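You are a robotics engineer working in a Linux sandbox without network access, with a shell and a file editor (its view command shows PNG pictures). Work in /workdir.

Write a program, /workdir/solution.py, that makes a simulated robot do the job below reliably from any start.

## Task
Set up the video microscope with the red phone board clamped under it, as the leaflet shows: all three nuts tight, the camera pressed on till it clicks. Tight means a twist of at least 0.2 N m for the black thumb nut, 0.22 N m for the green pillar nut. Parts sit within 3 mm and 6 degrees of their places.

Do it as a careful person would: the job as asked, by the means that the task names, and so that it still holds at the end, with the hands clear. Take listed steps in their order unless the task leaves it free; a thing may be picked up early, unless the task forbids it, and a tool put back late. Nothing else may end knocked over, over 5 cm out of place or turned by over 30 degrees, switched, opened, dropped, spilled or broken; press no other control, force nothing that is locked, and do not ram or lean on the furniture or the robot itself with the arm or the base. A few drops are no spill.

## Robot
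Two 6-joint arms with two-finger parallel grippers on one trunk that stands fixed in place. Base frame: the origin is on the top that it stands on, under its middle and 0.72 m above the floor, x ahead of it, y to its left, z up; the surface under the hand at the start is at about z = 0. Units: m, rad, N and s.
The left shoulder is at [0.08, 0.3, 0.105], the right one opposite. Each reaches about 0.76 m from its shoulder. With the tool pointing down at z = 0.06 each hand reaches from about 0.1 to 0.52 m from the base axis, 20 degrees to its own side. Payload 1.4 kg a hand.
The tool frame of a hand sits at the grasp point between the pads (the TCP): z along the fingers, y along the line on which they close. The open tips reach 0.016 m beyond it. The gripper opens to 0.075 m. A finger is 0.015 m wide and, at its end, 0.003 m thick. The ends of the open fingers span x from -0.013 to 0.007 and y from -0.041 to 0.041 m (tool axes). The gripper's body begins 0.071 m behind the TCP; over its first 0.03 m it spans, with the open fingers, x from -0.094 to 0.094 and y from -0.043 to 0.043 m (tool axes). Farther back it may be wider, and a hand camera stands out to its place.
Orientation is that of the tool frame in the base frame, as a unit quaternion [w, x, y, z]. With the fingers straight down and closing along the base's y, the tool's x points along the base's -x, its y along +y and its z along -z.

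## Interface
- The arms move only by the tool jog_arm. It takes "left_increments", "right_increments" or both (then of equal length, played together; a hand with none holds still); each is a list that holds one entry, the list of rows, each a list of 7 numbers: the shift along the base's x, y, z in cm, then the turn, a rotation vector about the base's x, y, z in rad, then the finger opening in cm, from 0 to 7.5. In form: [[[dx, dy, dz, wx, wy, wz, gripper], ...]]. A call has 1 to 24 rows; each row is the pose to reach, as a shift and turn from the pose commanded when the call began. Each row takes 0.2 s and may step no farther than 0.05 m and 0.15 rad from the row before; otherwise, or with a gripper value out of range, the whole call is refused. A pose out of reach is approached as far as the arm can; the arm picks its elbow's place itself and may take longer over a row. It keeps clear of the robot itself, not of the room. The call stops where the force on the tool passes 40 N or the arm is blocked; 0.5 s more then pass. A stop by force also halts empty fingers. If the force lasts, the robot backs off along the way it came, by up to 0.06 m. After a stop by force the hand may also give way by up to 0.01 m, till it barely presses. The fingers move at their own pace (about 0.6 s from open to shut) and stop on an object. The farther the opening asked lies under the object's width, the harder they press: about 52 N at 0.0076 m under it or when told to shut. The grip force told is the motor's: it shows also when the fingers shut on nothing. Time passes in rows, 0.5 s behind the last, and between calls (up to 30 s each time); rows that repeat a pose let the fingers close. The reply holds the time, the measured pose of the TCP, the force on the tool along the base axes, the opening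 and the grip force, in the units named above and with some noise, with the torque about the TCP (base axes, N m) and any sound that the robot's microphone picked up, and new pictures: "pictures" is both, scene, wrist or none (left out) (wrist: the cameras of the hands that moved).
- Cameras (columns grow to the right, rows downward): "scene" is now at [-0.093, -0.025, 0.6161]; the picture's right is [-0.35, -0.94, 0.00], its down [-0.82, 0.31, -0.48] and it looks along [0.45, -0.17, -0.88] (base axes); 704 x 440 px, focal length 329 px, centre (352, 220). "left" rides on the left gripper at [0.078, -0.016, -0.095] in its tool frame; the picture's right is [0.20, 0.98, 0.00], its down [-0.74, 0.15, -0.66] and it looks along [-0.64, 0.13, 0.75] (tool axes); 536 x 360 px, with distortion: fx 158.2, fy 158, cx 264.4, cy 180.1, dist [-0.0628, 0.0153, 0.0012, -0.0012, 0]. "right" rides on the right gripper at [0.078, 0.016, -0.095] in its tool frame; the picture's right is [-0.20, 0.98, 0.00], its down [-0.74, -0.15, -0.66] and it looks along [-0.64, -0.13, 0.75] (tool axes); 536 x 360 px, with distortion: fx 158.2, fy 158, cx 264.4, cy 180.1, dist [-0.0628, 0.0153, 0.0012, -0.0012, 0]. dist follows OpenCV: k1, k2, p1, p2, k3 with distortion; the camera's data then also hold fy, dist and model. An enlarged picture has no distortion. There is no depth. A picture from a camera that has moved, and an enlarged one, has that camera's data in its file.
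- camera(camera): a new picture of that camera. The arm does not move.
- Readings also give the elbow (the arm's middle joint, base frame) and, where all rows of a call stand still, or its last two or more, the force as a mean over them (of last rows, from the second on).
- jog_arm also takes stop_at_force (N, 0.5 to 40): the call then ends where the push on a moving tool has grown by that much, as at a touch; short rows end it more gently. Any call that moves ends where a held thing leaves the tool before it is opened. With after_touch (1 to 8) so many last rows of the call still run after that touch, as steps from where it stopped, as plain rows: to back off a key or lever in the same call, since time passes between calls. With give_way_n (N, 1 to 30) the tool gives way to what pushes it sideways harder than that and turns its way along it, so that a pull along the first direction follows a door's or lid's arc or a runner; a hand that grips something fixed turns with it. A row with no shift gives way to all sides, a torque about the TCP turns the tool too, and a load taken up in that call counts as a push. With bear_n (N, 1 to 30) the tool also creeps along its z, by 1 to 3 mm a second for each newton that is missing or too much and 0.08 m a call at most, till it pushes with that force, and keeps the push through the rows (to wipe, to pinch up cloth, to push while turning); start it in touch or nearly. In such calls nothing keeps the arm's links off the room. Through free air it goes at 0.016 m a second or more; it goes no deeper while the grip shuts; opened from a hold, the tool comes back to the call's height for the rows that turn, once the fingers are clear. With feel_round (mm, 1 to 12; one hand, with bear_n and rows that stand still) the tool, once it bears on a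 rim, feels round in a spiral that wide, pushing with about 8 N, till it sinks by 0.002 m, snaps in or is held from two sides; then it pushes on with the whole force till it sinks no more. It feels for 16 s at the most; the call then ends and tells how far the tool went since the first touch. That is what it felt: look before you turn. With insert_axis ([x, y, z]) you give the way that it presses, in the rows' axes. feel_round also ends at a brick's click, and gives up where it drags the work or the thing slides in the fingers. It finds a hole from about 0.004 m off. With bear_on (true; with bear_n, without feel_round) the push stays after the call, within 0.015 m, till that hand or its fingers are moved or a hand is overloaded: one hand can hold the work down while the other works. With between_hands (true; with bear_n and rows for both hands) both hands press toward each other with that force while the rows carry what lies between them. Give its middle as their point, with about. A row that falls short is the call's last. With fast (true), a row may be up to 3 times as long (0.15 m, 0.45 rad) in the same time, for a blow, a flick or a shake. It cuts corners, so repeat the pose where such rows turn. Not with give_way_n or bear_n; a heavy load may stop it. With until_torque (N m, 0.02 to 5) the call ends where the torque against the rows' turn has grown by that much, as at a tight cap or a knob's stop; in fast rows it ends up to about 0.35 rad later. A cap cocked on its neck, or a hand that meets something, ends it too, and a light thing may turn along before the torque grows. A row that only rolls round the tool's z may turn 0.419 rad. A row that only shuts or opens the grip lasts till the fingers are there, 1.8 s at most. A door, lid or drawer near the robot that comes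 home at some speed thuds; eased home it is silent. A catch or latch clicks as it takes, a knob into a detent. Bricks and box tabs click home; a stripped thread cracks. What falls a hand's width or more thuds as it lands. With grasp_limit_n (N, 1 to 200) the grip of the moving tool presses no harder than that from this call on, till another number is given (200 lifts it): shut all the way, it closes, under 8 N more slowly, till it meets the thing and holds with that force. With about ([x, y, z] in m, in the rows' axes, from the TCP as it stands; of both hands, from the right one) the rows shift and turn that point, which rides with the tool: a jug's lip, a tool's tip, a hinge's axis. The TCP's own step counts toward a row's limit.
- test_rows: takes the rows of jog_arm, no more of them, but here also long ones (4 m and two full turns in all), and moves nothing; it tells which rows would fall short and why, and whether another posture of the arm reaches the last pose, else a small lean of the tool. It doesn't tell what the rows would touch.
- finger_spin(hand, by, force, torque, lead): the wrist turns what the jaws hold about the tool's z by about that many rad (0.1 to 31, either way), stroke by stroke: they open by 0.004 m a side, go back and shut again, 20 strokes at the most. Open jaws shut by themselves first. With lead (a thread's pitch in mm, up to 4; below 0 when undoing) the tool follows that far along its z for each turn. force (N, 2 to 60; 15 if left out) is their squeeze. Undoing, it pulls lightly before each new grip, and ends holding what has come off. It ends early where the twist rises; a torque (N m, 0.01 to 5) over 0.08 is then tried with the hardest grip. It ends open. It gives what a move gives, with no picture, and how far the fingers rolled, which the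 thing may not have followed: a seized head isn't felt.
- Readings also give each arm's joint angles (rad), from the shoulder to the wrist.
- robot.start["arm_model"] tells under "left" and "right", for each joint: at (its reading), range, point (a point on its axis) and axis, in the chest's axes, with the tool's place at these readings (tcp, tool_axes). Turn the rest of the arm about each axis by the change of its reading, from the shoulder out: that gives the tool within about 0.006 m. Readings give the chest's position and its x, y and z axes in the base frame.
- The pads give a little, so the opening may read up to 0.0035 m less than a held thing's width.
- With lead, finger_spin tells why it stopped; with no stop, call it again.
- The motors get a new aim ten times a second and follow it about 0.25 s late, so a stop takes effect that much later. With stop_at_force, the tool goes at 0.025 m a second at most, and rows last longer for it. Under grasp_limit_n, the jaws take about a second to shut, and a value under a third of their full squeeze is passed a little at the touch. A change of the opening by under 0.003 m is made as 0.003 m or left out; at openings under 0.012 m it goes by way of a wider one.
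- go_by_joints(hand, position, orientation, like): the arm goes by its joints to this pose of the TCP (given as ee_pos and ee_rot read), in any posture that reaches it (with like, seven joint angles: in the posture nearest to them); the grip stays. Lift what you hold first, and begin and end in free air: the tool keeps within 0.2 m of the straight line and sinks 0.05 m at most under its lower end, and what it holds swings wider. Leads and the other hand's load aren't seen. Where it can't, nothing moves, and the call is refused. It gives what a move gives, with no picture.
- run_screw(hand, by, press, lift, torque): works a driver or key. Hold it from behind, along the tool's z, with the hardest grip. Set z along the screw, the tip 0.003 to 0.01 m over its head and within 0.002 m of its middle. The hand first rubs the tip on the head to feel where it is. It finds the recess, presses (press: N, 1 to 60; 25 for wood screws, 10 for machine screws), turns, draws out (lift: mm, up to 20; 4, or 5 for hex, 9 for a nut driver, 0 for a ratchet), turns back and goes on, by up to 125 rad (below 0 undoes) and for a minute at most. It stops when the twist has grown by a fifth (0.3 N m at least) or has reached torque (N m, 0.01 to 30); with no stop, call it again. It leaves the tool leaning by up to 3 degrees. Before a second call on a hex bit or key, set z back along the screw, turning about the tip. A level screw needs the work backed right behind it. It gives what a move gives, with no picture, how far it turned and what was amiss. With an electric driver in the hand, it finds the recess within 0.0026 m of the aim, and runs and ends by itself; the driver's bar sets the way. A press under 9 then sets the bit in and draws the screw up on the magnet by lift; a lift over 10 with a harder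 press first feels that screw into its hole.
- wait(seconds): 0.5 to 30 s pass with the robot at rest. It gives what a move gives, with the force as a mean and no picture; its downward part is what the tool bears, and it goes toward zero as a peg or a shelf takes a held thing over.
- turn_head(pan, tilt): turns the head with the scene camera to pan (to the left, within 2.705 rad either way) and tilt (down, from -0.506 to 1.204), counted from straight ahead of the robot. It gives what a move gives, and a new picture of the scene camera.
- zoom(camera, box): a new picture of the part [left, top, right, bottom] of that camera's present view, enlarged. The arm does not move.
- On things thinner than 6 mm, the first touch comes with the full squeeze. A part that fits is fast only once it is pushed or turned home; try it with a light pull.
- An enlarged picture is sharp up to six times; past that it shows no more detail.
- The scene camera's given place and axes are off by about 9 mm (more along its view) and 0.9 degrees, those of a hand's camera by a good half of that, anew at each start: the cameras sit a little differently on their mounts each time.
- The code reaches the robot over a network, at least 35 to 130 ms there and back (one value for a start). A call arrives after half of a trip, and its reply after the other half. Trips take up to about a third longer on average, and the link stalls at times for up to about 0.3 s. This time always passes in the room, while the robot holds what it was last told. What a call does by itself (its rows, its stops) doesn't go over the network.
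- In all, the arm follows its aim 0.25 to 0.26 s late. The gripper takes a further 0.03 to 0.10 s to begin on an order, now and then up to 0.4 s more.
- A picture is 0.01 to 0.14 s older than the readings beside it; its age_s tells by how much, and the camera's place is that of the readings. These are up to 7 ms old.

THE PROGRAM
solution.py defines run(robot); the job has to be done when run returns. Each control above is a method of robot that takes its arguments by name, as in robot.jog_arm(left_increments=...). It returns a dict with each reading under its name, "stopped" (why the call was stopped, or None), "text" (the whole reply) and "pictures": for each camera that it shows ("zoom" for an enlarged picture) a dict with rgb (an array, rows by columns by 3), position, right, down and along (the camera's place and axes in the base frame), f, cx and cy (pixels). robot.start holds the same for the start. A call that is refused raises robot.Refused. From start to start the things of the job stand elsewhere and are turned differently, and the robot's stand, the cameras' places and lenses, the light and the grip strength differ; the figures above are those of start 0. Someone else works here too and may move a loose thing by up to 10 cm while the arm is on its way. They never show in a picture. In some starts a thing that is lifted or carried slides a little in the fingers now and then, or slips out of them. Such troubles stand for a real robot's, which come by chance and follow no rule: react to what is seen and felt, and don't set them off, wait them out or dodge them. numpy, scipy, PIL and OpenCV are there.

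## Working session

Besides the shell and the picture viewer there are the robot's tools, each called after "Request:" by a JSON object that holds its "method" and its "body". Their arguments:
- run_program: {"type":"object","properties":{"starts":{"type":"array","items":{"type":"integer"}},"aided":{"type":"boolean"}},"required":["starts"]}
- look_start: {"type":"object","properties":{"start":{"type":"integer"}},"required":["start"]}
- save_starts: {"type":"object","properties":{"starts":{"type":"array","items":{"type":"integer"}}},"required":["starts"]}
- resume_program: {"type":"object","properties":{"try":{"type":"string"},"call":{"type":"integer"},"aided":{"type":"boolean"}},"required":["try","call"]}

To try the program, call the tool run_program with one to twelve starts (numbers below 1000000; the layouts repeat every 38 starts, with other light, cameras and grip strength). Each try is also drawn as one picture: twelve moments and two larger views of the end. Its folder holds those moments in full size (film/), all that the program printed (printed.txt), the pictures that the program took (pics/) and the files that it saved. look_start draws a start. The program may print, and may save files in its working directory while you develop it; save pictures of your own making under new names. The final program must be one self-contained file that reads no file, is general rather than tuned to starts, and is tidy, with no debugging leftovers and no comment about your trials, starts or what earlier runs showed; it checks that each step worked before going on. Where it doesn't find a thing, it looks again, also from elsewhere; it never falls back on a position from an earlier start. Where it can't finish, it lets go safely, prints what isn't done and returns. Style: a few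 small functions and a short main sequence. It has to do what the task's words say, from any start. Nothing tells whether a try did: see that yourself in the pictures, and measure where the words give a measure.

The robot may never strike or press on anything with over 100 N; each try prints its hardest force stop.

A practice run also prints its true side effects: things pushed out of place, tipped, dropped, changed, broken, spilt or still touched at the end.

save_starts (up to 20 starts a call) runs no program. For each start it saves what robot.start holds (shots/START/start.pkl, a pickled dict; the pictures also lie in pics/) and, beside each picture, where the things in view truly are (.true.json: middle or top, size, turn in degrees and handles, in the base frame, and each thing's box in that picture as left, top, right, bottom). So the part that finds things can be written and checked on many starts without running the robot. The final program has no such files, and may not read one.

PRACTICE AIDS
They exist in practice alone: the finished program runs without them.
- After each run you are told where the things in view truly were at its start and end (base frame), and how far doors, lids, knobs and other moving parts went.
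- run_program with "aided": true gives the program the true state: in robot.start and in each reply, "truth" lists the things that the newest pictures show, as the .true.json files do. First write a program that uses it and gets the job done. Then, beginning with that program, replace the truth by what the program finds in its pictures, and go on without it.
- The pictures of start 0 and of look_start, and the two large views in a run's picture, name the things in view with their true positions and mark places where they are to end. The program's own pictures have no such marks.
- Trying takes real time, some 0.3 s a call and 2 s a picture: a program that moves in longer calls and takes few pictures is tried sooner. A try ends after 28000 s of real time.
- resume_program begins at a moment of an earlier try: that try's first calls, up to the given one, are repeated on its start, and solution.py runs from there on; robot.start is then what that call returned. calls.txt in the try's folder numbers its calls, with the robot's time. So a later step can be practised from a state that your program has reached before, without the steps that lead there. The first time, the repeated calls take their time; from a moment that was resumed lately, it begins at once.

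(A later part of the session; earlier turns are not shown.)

```bash
cd /workdir; ls; wc -l dev/src/*; ls runs | tail -12
```

```text
dev
leaf.png
m.png
m1.png
m2.png
pics
runs
shots
solution.py
start0
   107 dev/src/00_base.py
   128 dev/src/10_solid.py
   116 dev/src/15_models.py
   174 dev/src/20_vision.py
   143 dev/src/25_search.py
    63 dev/src/30_kin.py
    87 dev/src/40_belief.py
   279 dev/src/50_arm.py
   290 dev/src/60_bench.py
   419 dev/src/70_plan.py
   190 dev/src/80_survey.py
   394 dev/src/85_skills.py
   125 dev/src/90_main.py
  2515 total
049_start26
049_start27
049_start28
050_start22
051_start1
051_start10
051_start11
051_start23
051_start25
051_start26
051_start4
051_start7
```

```bash
cd /workdir; cat dev/src/70*
```

```text
# ---------------------------------------------------------------- choosing a hand and a grasp

TILTS = np.radians([-60, -50, -40, -30, -20, -10, 0, 10, 20, 30, 40, 45, 50, 53, 56, 58, 62, 70])
PAD = np.array([(x, 0, z) for x in np.linspace(-7, 7, 8) for z in np.linspace(-8, TIP, 17)])
DIRECTIONS = unit(np.array([v for v in product(range(-10, 11), repeat=3) if max(map(abs, v)) == 10]))
STANDOFF = 32.0                                   # how far the hand stays back before and after a grasp


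@dataclass(frozen=True)
class Pinch:
    """Where a part can be held: between faces that far apart across a level direction, with the tips down to low."""
    width: float
    low: float
    high: float
    across: float = 0.0
    at: tuple = (0.0, 0.0)
    cost: float = 0.0
    squeeze: float = FULL_SQUEEZE

    def tool(self, side, tilt):
        """The tool's pose in the part's frame; its fingers lean by tilt about the line on which they close.

        The hand's camera hangs lower than the tips of fingers that lean far, so these take the part higher up.
        """
        R = rz(self.across + side * PI / 2) @ ry(PI - tilt)
        pad, low = PAD @ R.T, max(self.low, min(135 * (tilt - 0.9), self.high - 6))
        bottom = pad[:, 2].min()
        middle = pad[pad[:, 2] - bottom < self.high - low].mean(0)
        return pose((self.at[0] - middle[0], self.at[1] - middle[1], low - bottom), R)

    def lying(self, lie):
        """The pinch on the same spot of a part that lies so, in the table's axes; if it lies on one of the faces, on top and bottom."""
        across, (x, y, z) = lie[:3, :3] @ rz(self.across)[:, 0], apply(lie, (*self.at, (self.low + self.high) / 2))
        if lie[2, 2] > 0.7:
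            yield self
        elif abs(across[2]) < 0.1:
            low, high = (z - 8, z + 2) if lie[2, 2] > -0.7 else (lie[2, 3] - self.high + 1, lie[2, 3] - self.low)
            yield replace(self, low=max(low, 0.6), high=high, across=math.atan2(across[1], across[0]), at=(x, y))
        elif abs(across[2]) > 0.99:
            (x, y, _), top = apply(lie, (*self.at, self.high / 2)), z + self.width / 2
            yield replace(self, width=self.high, low=top - 10, high=top, across=math.atan2(lie[1, 2], lie[0, 2]), at=(x, y))


@dataclass
class Seat:
    """Where a part belongs on a host.

    The part meets its guide entry mm higher, fits it closely from snug mm and may be let go below let_go mm.
    A nut meets its thread at thread mm and needs that twist in N m.
    """
    host: Thing
    local: np.ndarray
    entry: float
    snug: float
    let_go: float = 0.0
    thread: float = 0.0
    twist: float = 0.0
    click: bool = False

    @property
    def T(self):
        return self.host.T @ self.local

    def allow_for_play(self):
        """A host that sits on a long guide itself may have rocked on it."""
        if self.host.shape not in (STAND, CRADLE):
            self.host.loosen(spread((0.15, 0.15, 0.5), 0.015))


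class Part(Thing):
    def __init__(self, belief, name, shape, symmetry, pinches, seat, rest=0.0):
        super().__init__(belief, name, shape, symmetry, rest)
        self.pinches, self.seat, self.loose = pinches, seat, bool(seat.twist or seat.click)
        self.failed, self.origin, self.in_reach = [], None, False

    @property
    def miss(self):
        """Its offset from its seat."""
        return self.T[:3, 3] - self.seat.T[:3, 3]

    @property
    def near_seat(self):
        return (self.seat.host.seated or self.seat.host.shape is STAND) and norm(self.miss[:2]) < 12 and self.miss[2] > -6 and self.upright

    @property
    def engaged(self):
        """Whether it is well on its guide."""
        return self.near_seat and self.miss[2] < self.seat.snug - 3.2

    @property
    def home(self):
        """Whether it is on its seat; what lies between low guides must not ride on them."""
        miss, leniency = gap(self.seat.T, self.T), 0.4 * len(self.failed)
        if self.seat.snug > 6:
            return self.found and norm(miss[:3]) < 2.5 + leniency and norm(miss[3:]) < 0.08 + leniency / 30
        rise = (self.corners - apply(self.seat.T, self.shape.corners))[:, 2].max()
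        return self.found and norm(miss[:3]) < 2.5 and norm(miss[3:]) < 0.08 and rise < 1.3 + leniency


@dataclass
class Plan:
    """One move of a part, from where it lies to its seat or to a stopover."""
    part: Part
    arm: Arm
    pinch: Pinch
    grasp: np.ndarray                             # the tool's pose in the part's frame
    cost: float
    skew: float = 0.0                             # by how much the closing fingers have to turn the part
    plumb: tuple = (0, 0, 1)                      # about this axis of its own
    pick_turn: np.ndarray = None                  # which of the part's like sides faces the hand, where it lies
    seat_turn: np.ndarray = None                  # and on its seat
    drop: float = 0.0                             # how far above the seat the hand has to let go
    sweep: float = 0.0                            # how far it can turn a nut clockwise from there
    stopover: np.ndarray = None                   # where on the table the part is to go instead
    lean: float = 0.0                             # how far from upright it has to be let go there
    up: tuple = (0, 0, 1)                         # with this direction of its own upward

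    @property
    def approach(self):
        """The tool's pose in the part's frame before the fingers close."""
        pivot = pose(apply(self.grasp, (0, 0, 6)))
        return pivot @ pose(R=rot(np.multiply(self.skew, self.plumb))) @ inv(pivot) @ self.grasp

    @property
    def opening(self):
        return min(self.pinch.width + 13 + 50 * abs(self.skew), WIDE_OPEN)

    @property
    def goal(self):
        return self.part.seat.T @ self.seat_turn

    @property
    def leaning(self):
        """The pose, in its upright frame, of the part as it leans on its lowest corner."""
        corners = self.part.shape.corners
        foot = corners[np.argmin(corners @ self.up)]
        return pose(foot * (1, 1, 0), rot(self.lean * unit(np.cross(self.up, UP)))) @ pose(-foot)

    @property
    def retreat(self):
        """How far the hand has to draw back after letting go."""
        return STANDOFF + self.part.shape.radius * (self.lean > 0)

    def headroom(self, ups):
        """How far the open hand stays over the table when the part touches it with that direction of its own upward."""
        balls = hand_balls(round(self.opening), -16 * SIDE[self.arm.hand])
        lowest = np.inner(ups, apply(self.grasp, balls[:, :3])) - balls[:, 3] - np.minimum(0.3 * balls[:, 3], 5)
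        return lowest.min(-1) + 7 - np.inner(ups, self.part.shape.corners).min(-1)

    def like(self, other):
        return self.arm is other.arm and self.pinch == other.pinch and norm(gap(self.grasp, other.grasp)[3:]) < 0.2


def backed(T, distance):
    return T @ pose((0, 0, -distance))


def strain(bench, arm, poses, opening, without=()):
    """A cost for taking the tool through these poses; infinite if it can't be done."""
    path = [arm.solve(T) for T in poses]
    if any(q is None for q in path):
        return np.inf
    room = bench.clearance(arm, [arm.joints(lifted(T, 2.0)) if T[2, 3] < 60 else q for T, q in zip(poses, path)], opening, without=without).min()
    leeway, stretch = min(arm.leeway(q) for q in path), min(q[2] for q in path)
    if room < 0.5:
        return np.inf
    return max(0, 1 - room / 6) + max(0, 1 - leeway / 0.15) + max(0, 0.9 - stretch) + 0.2 * abs(path[0][4]) + 0.05 * abs(path[0][5])


def in_sight(arm, q, points, bodies):
    """Which of the points these bodies do not hide from the hand's camera at those joint angles."""
    eye = (arm.tool(q) @ arm.camera.local)[:3, 3]
    return cast(bodies, eye, unit(points - eye))[0] > np.linalg.norm(points - eye, axis=1) - 1


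def hidden(bench, plan, q, T):
    """Whether other things hide most of the part, at that pose, from the hand's camera at those joint angles."""
    return in_sight(plan.arm, q, apply(T, plan.part.shape.sketch), bench.scene(plan.part)).mean() < 0.45


def pick_cost(bench, plan, T, without=(), retreat=STANDOFF):
    """A cost for taking the part from that pose, or for setting it down there."""
    arm, tool = plan.arm, T @ plan.approach
    if arm.solve(tool) is None:
        return np.inf
    poses = [backed(tool, back) for back in np.arange(0, retreat + 1, STANDOFF / 2)] + [arm.raised(tool, STANDOFF)]
    cost = strain(bench, arm, poses, plan.opening, without)
    return cost + 2.0 * (cost < np.inf and hidden(bench, plan, arm.joints(backed(tool, STANDOFF)), T))


def seat_cost(bench, plan, T):
    """A cost for setting the part down at T from above, and the height at which it has to be let go."""
    seat, tool, opening = plan.part.seat, lifted(T @ plan.grasp, max(-plan.pinch.low, 0)), plan.pinch.width + 8
    if plan.arm.solve(lifted(tool, seat.snug + 4)) is None:
        return np.inf, 0.0
    hover = [plan.arm.eased(lifted(tool, height), T[:3, 3] + UP * height) for height in (seat.entry + 6, seat.entry + 14)]
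    entering = strain(bench, plan.arm, [lifted(tool, seat.snug + 4), *hover], opening, [plan.part])
    for drop in np.arange(0, seat.let_go + 0.1, 12) if entering < np.inf else ():
        low = lifted(tool, drop)
        cost = strain(bench, plan.arm, [low, backed(low, STANDOFF), lifted(tool, (drop + seat.entry) / 2)], opening, [plan.part])
        if cost < np.inf:
            return max(entering, cost) + 0.012 * drop, drop
    return np.inf, 0.0


def cheapest(plans):
    return sorted((plan for plan in plans if plan.cost < np.inf), key=lambda plan: plan.cost)


def grasps(bench, part, lie=np.eye(4)):
    """Ways to hold the part as it lies; straight down is liked best, and what went wrong before less."""
    upright, pinches = lie[2, 2] > 0.7, [lying for pinch in part.pinches for lying in pinch.lying(lie)]
    frame, sides = (np.eye(4), (1, -1)[:1 + part.symmetry % 2]) if upright else (inv(lie), (1, -1))
    plans = [Plan(part, arm, pinch, frame @ pinch.tool(side, tilt), pinch.cost + (0.5 * tilt if tilt > 0 else -2 * tilt))
             for arm, pinch, side, tilt in product(bench.arms, pinches, sides, TILTS)]
    return cheapest(replace(plan, cost=plan.cost + 0.6 * sum(map(plan.like, part.failed))) for plan in plans)


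def seatings(bench, part):
    """All ways to hold the part that let a hand set it on its seat."""
    plans = grasps(bench, part)
    for plan in plans:
        costs, drops = np.array([seat_cost(bench, plan, part.seat.T @ turn) for turn in part.turns()]).T
        best, cost = costs.argmin(), costs.min()
        if part.seat.twist:
            cost, best, steps = min((costs[np.arange(k - n, k + 1)].mean() + 4 / n, k, n) for k in range(ROUND) for n in range(2, 9))
            plan.sweep = steps * 2 * PI / ROUND
        plan.seat_turn, plan.drop = part.turns()[best], drops[best]
        plan.cost += cost
    return cheapest(plans)


def picks(bench, plans, count=1, without=()):
    """The best few of these plans for their part as it lies."""
    best = []
    for plan in plans:
        if len(best) == count and plan.cost > best[-1].cost:
            break
        part, ways = plan.part, []
        turns = part.turns()
        if part.reversible and not part.upright:
            turns += [pose((0, 0, part.shape.hi[2]), ry(PI)) @ turn for turn in turns]
        for skew in (0, 0.25, -0.25, 0.45, -0.45)[:1 if part.symmetry == ROUND and part.upright else 3 if part.rest else 5]:
            if not ways:
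                skewed = [replace(plan, skew=skew, plumb=(part.T @ turn)[2, :3], pick_turn=turn, cost=plan.cost + 6 * abs(skew)) for turn in turns]
                ways = cheapest(replace(way, cost=way.cost + pick_cost(bench, way, part.T @ way.pick_turn, without)) for way in skewed)
        best = cheapest(best + ways[:1])[:count]
    return best


@contextmanager
def foreseen(bench, part):
    """The bench as it will be when the part's turn has come."""
    earlier = {other: (other.parent, other.local, other.found) for other in bench.parts[:bench.parts.index(part)] if not other.seated}
    for other in earlier:
        other.parent, other.local, other.found = other.seat.host, other.seat.local, True
    yield
    for other, state in earlier.items():
        other.parent, other.local, other.found = state


def free_spots(bench, part, lie=np.eye(4)):
    """Poses for the part, lying so, on open table, the handiest first."""
    grid = np.stack(np.meshgrid(np.arange(0, 640, 10), np.arange(-600, 600, 10), 10.0, indexing='ij'), -1).reshape(-1, 3)
    fixed = bench.scene(part) + [(FOOT_ZONE, arm.foot) for arm in bench.arms] + [MAST]
    room = np.min([bench.clutter.distance(grid)] + [shape.distance(apply(inv(T), grid)) for shape, T in fixed], 0).reshape(64, 120)
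    places, spots = grid[(np.abs(grid[:, 0] - 320) < 200) & (np.abs(grid[:, 1]) < 480)] * (1, 1, 0), []
    for turn in np.arange(0, 2 * PI / (part.symmetry if abs(lie[2, 2]) > 0.7 else 1) - 0.01, PI / 6):
        T = pose(R=rz(turn)) @ pose(-apply(lie, part.shape.middle) * (1, 1, 0)) @ lie
        cells = np.round((places[:, None] + apply(T, part.shape.sketch) - grid[0]) / 10).astype(int)
        least = room[cells[..., 0], cells[..., 1]].min(1)
        merit = np.where(least > 17, np.minimum(least, 50) - 0.06 * np.linalg.norm(places - (280, 0, 0), axis=1), -np.inf)
        for _ in range(16):
            best = merit.argmax()
            spots.append((merit[best], pose(places[best]) @ T))
            merit[np.linalg.norm(places - places[best], axis=1) < 70] = -np.inf
    return [T for merit, T in sorted(spots, key=lambda spot: -spot[0]) if merit > -np.inf]


def setting_down(bench, plans, T):
    """The best of these plans for setting their part down at T."""
    part = plans[0].part
    ways = [replace(plan, seat_turn=turn @ plan.leaning, stopover=T) for plan in plans for turn in part.turns()[::max(part.symmetry // 8, 1)]]
    costs = [way.cost + pick_cost(bench, replace(way, skew=0), T @ way.seat_turn, [part], way.retreat) for way in ways]
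    return replace(ways[np.argmin(costs)], cost=min(costs))


def by_hand(bench, plans):
    return [[plan for plan in plans if plan.arm is arm] for arm in bench.arms]


def holds(bench, part):
    return grasps(bench, part, part.lie(part.T))


def best_stopover(bench, plans, spots, onward, most=np.inf):
    """One of the plans, made to end at the spot from which the onward plans cost least, and less than most."""
    firsts, best = [first for own in by_hand(bench, plans) for first in picks(bench, own, 6)], None
    if not firsts:
        return None
    part = firsts[0].part
    with foreseen(bench, part):
        costs = [min(setting_down(bench, onward, T).cost if onward else 9, 9) + k / len(spots) / 2 for k, T in enumerate(spots)]
    for k in np.argsort(costs):
        if costs[k] < most and norm(gap(part.T, spots[k]) * (1, 1, 1, 100, 100, 100 / part.symmetry)) > 40:
            first = setting_down(bench, firsts, spots[k])
            if (cost := costs[k] + first.cost * (2 if first.lean else 1 / 3)) < most:
                most, best = cost, first
    return best


def rightings(bench, part, spots):
    """Ways to hold a part that has fallen over, and to let it go at one of these spots as nearly upright as the table allows."""
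    plans = []
    for plan in holds(bench, part):
        headroom = plan.headroom(DIRECTIONS)
        for up in {tuple(max(DIRECTIONS[headroom > margin], key=UP.dot, default=-UP)) for margin in (6.5, 16)}:
            lean = math.acos(up[2])
            plans.append(replace(plan, up=up, lean=lean, cost=plan.cost / 2 + 3 * lean + bench.chance.uniform(0, 0.4)))
    return [plan for plan in cheapest(plans)[:150] if any(setting_down(bench, [plan], T).cost < np.inf for T in spots[:36])]


def stopover(bench, part, most=np.inf):
    """A plan to stand the part in a place from which it can be seated for less than most, or else in any handy place.

    A part that has fallen over and lies badly for standing it up is first laid down turned another way.
    """
    spots = free_spots(bench, part)
    with foreseen(bench, part):
        onward = [plan for own in by_hand(bench, [plan for plan in seatings(bench, part) if plan.headroom(UP) > 0]) for plan in own[:4]]
    if part.upright:
        return best_stopover(bench, holds(bench, part), spots, onward, most)
    plans = rightings(bench, part, spots)
    best = best_stopover(bench, plans, spots, onward, most)
    if not plans or most < np.inf or best and best.lean < plans[0].lean + 0.3:
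        return best
    onward = [replace(plan, up=UP, lean=0, cost=plan.cost - plans[0].cost) for plan in plans[:8]]
    return best_stopover(bench, holds(bench, part), free_spots(bench, part, part.lie(part.T)), onward, 4) or best


def hindrances(bench, part):
    """The fewest loose parts that have to go before a hand can get at this one."""
    others = [other for other in bench.parts if other.found and not other.seated and other is not part and other.shape is not BOARD]
    others = sorted((other for other in others if norm(other.middle - part.middle) < 300), key=lambda other: -other.shape.radius)
    for other in list(others):
        if picks(bench, holds(bench, part), without=[o for o in others if o is not other]):
            others.remove(other)
    return others if picks(bench, holds(bench, part), without=others) else []


def way_out(bench, part, depth=2):
    """A plan to move the part aside or, if it is hemmed in, one that is in its way."""
    plan = None if part.shape is BOARD and part.upright else stopover(bench, part)
    for other in hindrances(bench, part) if depth and not plan else ():
        plan = plan or way_out(bench, other, depth - 1)
    return plan


def shut_in(bench, part):
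    """Whether the part will be much harder to get at when its turn has come than it is now."""
    now = picks(bench, holds(bench, part))
    with foreseen(bench, part):
        then = picks(bench, holds(bench, part))
    return bool(now) and (not then or then[0].cost > now[0].cost + 0.6)


def choose(bench, part):
    """The next move toward getting the part onto its seat."""
    for later in bench.parts[bench.parts.index(part) + 1:] if part.shape is BRACKET else ():
        if later.found and not later.in_reach:
            later.in_reach = True
            if shut_in(bench, later) and (plan := stopover(bench, later)):
                return plan
    plans = seatings(bench, part)
    if not plans:
        raise Hopeless(f'no hand can reach the place of the {part.name}')
    if part.loose and part.engaged:
        return replace(plans[0], pick_turn=pose(R=rz(yaw_of(plans[0].goal) - yaw_of(part.T))))
    for direct in picks(bench, plans, without=[part.seat.host] * (part.shape is BOARD)):
        awkward = direct.cost > plans[0].cost + 1.6 and part.shape is not BOARD
        return awkward and stopover(bench, part, direct.cost - 1.0) or direct
    if plan := way_out(bench, part):
        return plan
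    raise Hopeless(f'no hand can take the {part.name} as it lies')


def add_kit(bench):
    """Enters the parts, in the order of the leaflet."""
    def part(name, shape, symmetry, pinches, host, place, entry, snug=None, turn=0.0, rest=0.0, **fastening):
        seat = Seat(host, pose(place, rz(turn)), entry, snug or entry, **fastening)
        return bench.add(Part(bench.belief, name, shape, symmetry, pinches, seat, rest))

    def on_pillar(name, shape, symmetry, pinches, z):
        return part(name, shape, symmetry, pinches, stand, (PILLAR_X, 0, z), PILLAR_TOP - z, 173 - z, let_go=max(155 - z, 0))

    def by_ring(width, high):
        return [Pinch(width, 2, high, across, (-PILLAR_X, 0), 1.2) for across in np.radians([45, 67, 90, 113, 135])]

    stand = bench.stand
    cradle = part('teal cradle', CRADLE, 2, [Pinch(56, 0.6, 5, 0, (0, y), abs(y) / 18, 6) for y in (0, 32, -32)], stand, (0, 0, 16.5), 4.5)
    part('red phone board', BOARD, 1, [Pinch(40, -3.2, 1.7)], cradle, (0, 0, 5), 2, rest=8)
    sides = ('left', STUD_Y, 0), ('right', -STUD_Y, PI)
    for side, y, turn in sides:
        part(f'{side} gold clamp', CLAMP, 1, [Pinch(20, 1, 8), Pinch(49, 2, 8, PI / 2, (0, -0.5), 0.3)], stand, (0, y, 22.6), STUD_TOP - 22.6, turn=turn)
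    for side, y, _ in sides:
        part(f'{side} thumb nut', THUMB_NUT, ROUND, [Pinch(26.2, 5, 15)], stand, (0, y, 30.4), 13.2, thread=6.5, twist=0.2)
    on_pillar('long spacer', LONG_SPACER, 4, [Pinch(30, 37, 55), Pinch(30, 10, 55)], 16)
    on_pillar('ring lamp', LAMP, 1, [Pinch(30, 4, 22, PI / 2), *by_ring(58, 16)], 71.4)
    on_pillar('orange spacer', SHORT_SPACER, 4, [Pinch(30, 3, 20)], 93.5)
    focus = on_pillar('focus arm', FOCUS_ARM, 1, [Pinch(30, 22, 40, PI / 2, (3, 0)), *by_ring(52, 18)], 113.5)
    bracket = on_pillar('monitor bracket', BRACKET, 1, [Pinch(30, 2, 24), *[Pinch(20.8, 2, 24, 0, (0, -y), y / 120) for y in (45, 85)]], 153.8)
    part('washer', WASHER, ROUND, [Pinch(32, 0.4, 5)], stand, (PILLAR_X, 0, 177.8), PILLAR_TOP - 177.8)
    part('green nut', PILLAR_NUT, ROUND, [Pinch(34.2, 5, 15)], stand, (PILLAR_X, 0, 181), 14, thread=7.5, twist=0.22)
    lens = part('zoom lens', LENS, ROUND, [Pinch(44, 44, 66)], focus, (-PILLAR_X, 0, -17), 35)
    part('blue camera', CAMERA, ROUND, [Pinch(44, 8, 36)], lens, (0, 0, 75.5), 10.5, click=True)
    part('monitor', MONITOR, 1, [Pinch(14, low, 78, 0, (0, y), 0.004 * abs(y)) for low in (55, 24) for y in (0, 35, -35)],
         bracket, (0, -84.3, 6), 18, rest=4, let_go=8)
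```

```bash
cd /workdir; cat dev/src/80* dev/src/90*
```

```text
# ---------------------------------------------------------------- getting to know the bench

SURE, DOUBTFUL = 0.42, 0.2                        # merits of a sighting


def rise(arm):
    """Takes a hand from where it starts up and back over its own foot."""
    (x, y, _), path, T = arm.T[:3, 3], [], arm.T
    for height, tilt in ((135, 0.05), (175, 0.2), (220, 0.38), (290, 0.65)):
        start, T = T, pose((x, y, height), ry(PI - tilt))
        path += arm.along(T, start=start)
    arm.send(path)
    arm.swing(PARKED)


def mark(thing, surveys):
    for survey in surveys:
        survey.camera.recall(survey.view)
        survey.explain(thing.shape, thing.T)


def sight(bench, thing, survey):
    """The best fit of the thing in a wide view, with its merit and the way it lies."""
    survey.camera.recall(survey.view)
    finds = [(*survey.find(thing, lie, bench.scene(thing) + survey.bodies), lie, survey) for lie in thing.lies()]
    return max(finds, key=lambda find: find[0])


def sunk(bench, thing, T):
    """Whether the thing, at that pose, would be well inside another."""
    shape, level = thing.shape, np.abs(T[2, :3]) < 0.7
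    inner = np.concatenate([shape.middle + (shape.points - shape.middle) * np.where(level, share, 1) for share in (0.3, 0.8)])
    return any(other.distance(apply(inv(U) @ T, inner)).min() < -0.5 for other, U in bench.scene(thing))


def repose(bench, thing, T, lie, eye):
    """Where on its line of sight a thing rests that was seen at T, and the doubt about that."""
    way = (eye - T[:3, 3]) / (eye - T[:3, 3])[2]
    level = levelled(pose(way * (lie[2, 3] - T[2, 3])) @ T, lie)
    aslant = norm(gap(level, T)[3:]) > 0.1
    if not (thing.dropped and (aslant or sunk(bench, thing, level))):
        return level, ON_TABLE
    T = pose(-way * apply(T, thing.shape.corners)[:, 2].min()) @ T if aslant else level
    while sunk(bench, thing, T):
        T = pose(way / 2) @ T
    return T, spread((25, 25, 1.5), (0.05, 0.05, 0.2))


def adopt(bench, thing, fit, lie, survey):
    """Takes the thing to be where the fit says; if it is new, it and its holder are entered in the first surveys."""
    survey.camera.recall(survey.view)
    thing.put(None, *repose(bench, thing, fit.T, lie, survey.view.T[:3, 3]))
    thing.found = bench.learn(survey.camera, thing, fit)
    if not thing.mapped:
        for other in bench.surveys:
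            other.camera.recall(other.view)
            if other is not survey and survey in bench.surveys:
                bench.see(other.view, other.camera, thing, least=0.6)
        thing.mapped = True
        mark(thing, bench.surveys)
        if thing.rest:
            holder = bench.add(Thing(bench.belief, 'holder', HOLDER if thing.shape is MONITOR else BLOCK, 2))
            holder.put(thing, lifted(thing.T, -thing.rest), spread(0.5, 0.005))
            holder.attach(None)
            holder.found = True
            mark(holder, bench.surveys)


def survey_table(bench):
    """Looks for the stand and all parts, the coloured and the large ones first, and maps what else stands about."""
    bench.surveys = [Survey(bench.head, bench.head.mosaic(pan, TABLE_GRID), bench.robot_bodies()) for pan in (0.5, -0.6)]
    for thing in sorted(bench.things, key=lambda t: (t is not bench.stand, np.ptp(t.shape.solids[0].colour) < 60, -t.shape.radius)):
        merit, *find = max((sight(bench, thing, survey) for survey in bench.surveys), key=lambda find: find[0])
        if merit > SURE:
            adopt(bench, thing, *find)
    bench.clutter = Clutter(bench.surveys)


def see_fingers(bench, arm):
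    """Learns how the hand's camera sits from a picture of the fingers."""
    jaws = bench.jaws
    jaws.shape = fingers(round(arm.width, 1))
    jaws.put(arm, arm.T, spread(0.1, 0.001))
    return bench.see(arm.camera.zoom(jaws.corners[jaws.shape.corners[:, 2] > -50]), arm.camera, jaws, least=0.35, others=[])


def outlooks(bench, arm, point, cost=norm, beside=(PARKED,)):
    """Joint angles, all in free air, at which the hand's camera has the point before it, sorted by a cost of the way from there to the camera."""
    choices = []
    for q in bench.chance.uniform((-1.7, -0.7, 0.6, -0.2, -0.9, -1.2), (1.7, 1.0, 2.2, 1.4, 0.9, 1.2), (12000, 6)):
        T = arm.tool(q)
        eye = T @ arm.camera.local
        x, y, z = apply(inv(eye), point)
        if 110 < T[2, 3] < 260 + 0.7 * point[2] and T[2, 2] < -0.4 and abs(x) < 0.7 * z and abs(y) < 0.45 * z and arm.nimble(q):
            choices.append((cost(eye[:3, 3] - point), q))
    choices = (q for _, q in sorted(choices, key=lambda choice: choice[0]) if (arm.balls(q, WIDE_OPEN) @ (0, 0, 1, -1)).min() > 92)
    return list(islice((q for q in choices if bench.clearance(arm, [q], WIDE_OPEN, beside=beside)[0] > 36), 40))


def calibrate(bench):
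    """Learns where the hands and cameras truly are, from unlike views of the stand and of the fingers."""
    bench.look(bench.head, [bench.stand])
    for arm in bench.arms:
        see_fingers(bench, arm)
        choices, visited = outlooks(bench, arm, bench.stand.middle), []
        for _ in choices[:4]:
            visited.append(max(choices, key=lambda q: min((norm(q - other) for other in visited), default=0)))
            bench.travel(arm, visited[-1])
            bench.look(arm.camera, [bench.stand])
            see_fingers(bench, arm)
    bench.clutter = Clutter(bench.surveys)


def peer(bench, interest):
    """A hand's view of the patch of table that is of most interest; what it shows is of no more interest after."""
    near = np.linalg.norm(TABLE_GRID[interest > 0, None] - TABLE_GRID[interest > 0], axis=2) < 70
    rows = np.flatnonzero(interest)[near[np.argmax(near @ interest[interest > 0])]]
    points, options = TABLE_GRID[rows] + 5 * UP, []
    for arm in bench.arms:
        for q in outlooks(bench, arm, points.mean(0)):
            shown = in_sight(arm, q, points, bench.scene() + arm.bodies(q)[:1])
            options.append((shown @ interest[rows] / (300 + norm(arm.tool(q)[:3, 3] - points.mean(0))), arm, q, shown))
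    interest[rows] /= 2
    if options:
        _, arm, q, shown = max(options, key=lambda option: option[0])
        interest[rows[shown]] = 0
        bench.travel(arm, q, WIDE_OPEN)
        yield Survey(arm.camera, arm.camera.zoom(points, 50), bench.robot_bodies())


def wide_views(bench, place, interest):
    """Ever more views of the table: round that place, all over, behind the arms, and into the places that stay of interest."""
    head, way = bench.head, place - bench.head.T[:3, 3]
    near = TABLE_GRID[np.linalg.norm((TABLE_GRID - place)[:, :2], axis=1) < 150]
    for arm in bench.arms:
        if len(near) and arm.T[2, 3] < 300:
            yield Survey(arm.camera, arm.camera.zoom(near), bench.robot_bodies())
        bench.park(arm)
    for pan, points in ((math.atan2(way[1], way[0]), near), (0.7, TABLE_GRID), (-0.8, TABLE_GRID)):
        yield Survey(head, head.mosaic(pan, points), bench.robot_bodies())
    for arm in bench.arms:
        behind = TABLE_GRID[(TABLE_GRID[:, 0] < 250) & (TABLE_GRID[:, 1] * SIDE[arm.hand] > 250)]
        for q in outlooks(bench, arm, np.array([300.0, 0, 0]))[:1]:
            bench.travel(arm, q)
            yield Survey(head, head.mosaic(1.1 * SIDE[arm.hand], behind), bench.robot_bodies())
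    for _ in range(10):
        if interest.any():
            yield from peer(bench, interest)


def clues(thing, survey, merit, fit):
    """How much each point of the table is worth a closer look: where the thing may show, or something else of its size does."""
    hints = list(zip(*survey.blots(thing.shape, 5.0)))
    hints += [(apply(fit.T, thing.shape.middle), 4 * merit)] if merit > DOUBTFUL else []
    return np.max([weight * (np.linalg.norm((TABLE_GRID - place)[:, :2], axis=1) < 30) for place, weight in hints + [(0, 0)]], 0)


def search(bench, thing):
    """Searches for a thing that was hidden, moved or dropped. What is hidden or doubtful gets a closer look."""
    place = thing.middle if thing.mapped else np.mean([other.middle for other in bench.things if other.found] or TABLE_GRID, 0)
    nearness = 1 / (1 + (np.linalg.norm((TABLE_GRID - place)[:, :2], axis=1) / (120 if thing.mapped else 400)) ** 2)
    nearness *= (bench.clutter.distance(TABLE_GRID + 100 * UP) > 15) & (TABLE_GRID[:, 0] > 0)
    vacant = np.min([shape.distance(apply(inv(T), TABLE_GRID + 3 * UP)) for shape, T in bench.scene() + bench.robot_bodies()], 0) > 8
    interest, hinted = nearness * vacant, np.zeros(len(TABLE_GRID))
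    for survey in wide_views(bench, place, interest):
        for other in bench.things:
            if other.found and other is not thing:
                mark(other, [survey])
        merit, fit, lie, _ = sight(bench, thing, survey)
        if merit > SURE:
            adopt(bench, thing, fit, lie, survey)
            bench.clutter = Clutter(bench.surveys)
            return True
        if survey.camera is bench.head:
            pixels = survey.view.project(TABLE_GRID)
            hinted = np.maximum(hinted, 8 * nearness * clues(thing, survey, merit, fit))
            interest[:] = np.maximum(interest * (~survey.view.inside(pixels) | survey.lookup(survey.covered | survey.robot, pixels)), hinted)
    return False


def find_again(bench, thing):
    """Searches twice at the most, the second time as for a thing that has fallen."""
    for _ in range(2):
        if search(bench, thing):
            return
        if thing.mapped:
            thing.lose()
    raise Hopeless(f'the {thing.name} is not to be found')


# ---------------------------------------------------------------- the job

def prepare(bench):
    """Finds the stand and the parts, and learns the errors of the arms and cameras."""
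    for arm in bench.arms:
        rise(arm)
    survey_table(bench)
    if not bench.stand.found:
        find_again(bench, bench.stand)
    calibrate(bench)
    for part in bench.parts:
        if not part.found:
            search(bench, part)


def deliver(bench, plan):
    """Brings the held part to its seat, fastens it and lets go."""
    part = plan.part
    if not (part.loose and part.engaged):
        lift(bench, plan)
        carry(bench, plan)
        if part.shape is BOARD:
            lay(bench, plan)
        else:
            enter(bench, plan)
            slide(bench, plan)
    if part.seat.twist:
        screw_down(plan)
    if part.seat.click:
        press_on(plan)
    let_go(plan, part.seat.host)
    check(bench, plan)
    if part.shape in (CRADLE, BOARD):
        nudge(bench, plan)
    if not part.seated:
        raise Trouble(f'the {part.name} does not sit right')


def advance(bench, part):
    """Takes the part to its seat or, if it lies badly for that, it or another to a handier place."""
    for thing in (bench.stand, *bench.parts):
        if not thing.found and (thing.mapped or thing in (bench.stand, part) or part.shape is BRACKET):
            find_again(bench, thing)
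    bench.plan = plan = choose(bench, part)
    fetch(bench, plan)
    if plan.stopover is None:
        deliver(bench, plan)
    else:
        lift(bench, plan)
        set_down(bench, plan)


def withdraw(bench, arm):
    """Raises an empty hand over the loose things, as far as there is room."""
    path, room = [], min(bench.clearance(arm, [arm.q], arm.width)[0], 10) - 1
    for rise in np.arange(10, 125 - arm.T[2, 3], 10):
        q = arm.solve(lifted(arm.aimed, rise))
        if q is None or bench.clearance(arm, [q], arm.width)[0] < room:
            break
        path.append(q)
    arm.send(path)


def recover(bench, plan):
    """Frees the hand after something went wrong."""
    part, arm = plan.part, plan.arm
    if arm.held and part.engaged and plan.stopover is None:
        plan.drop = max(part.miss[2], 0)
        let_go(plan, part.seat.host)
        check(bench, plan)
    elif arm.held:
        lift(bench, plan)
        spots = [part.origin] if part.shape is BOARD else free_spots(bench, part) or [part.origin]
        spots += [] if part.origin[2, 2] > 0.7 else free_spots(bench, part, part.lie(part.origin))
        set_down(bench, min((setting_down(bench, [plan], T) for T in spots), key=lambda way: way.cost))
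    else:
        if arm.width < plan.pinch.width + 6:
            arm.grip(plan.opening)
        if part.near_seat and plan.stopover is None:
            check(bench, plan)
        elif not part.found:
            withdraw(bench, arm)


def install(bench, part):
    """Brings one part to its seat, beginning anew whenever something goes wrong."""
    unfinished = None
    for _ in range(14):
        try:
            if unfinished:
                recover(bench, unfinished)
            bench.plan = unfinished = None
            if not part.seated:
                advance(bench, part)
        except Trouble as trouble:
            print(f'{trouble}; trying again')
            unfinished = bench.plan
            if unfinished:
                unfinished.part.failed.append(unfinished)
        if part.seated and not unfinished:
            return
    raise Hopeless(f'the {part.name} could not be put in its place')


def finish(bench):
    """Lays down what is still held and takes both hands clear."""
    for arm in bench.arms:
        try:
            if arm.held:
                recover(bench, bench.plan)
            bench.park(arm)
        except Trouble as trouble:
            print(f'The {arm.hand} hand is not clear: {trouble}')


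def run(robot):
    bench = Bench(robot)
    add_kit(bench)
    try:
        prepare(bench)
        for part in bench.parts:
            install(bench, part)
    except (Trouble, Hopeless) as trouble:
        print(f'Stopped: {trouble}. Not in place:', ', '.join(part.name for part in bench.parts if not part.seated))
    finish(bench)
```

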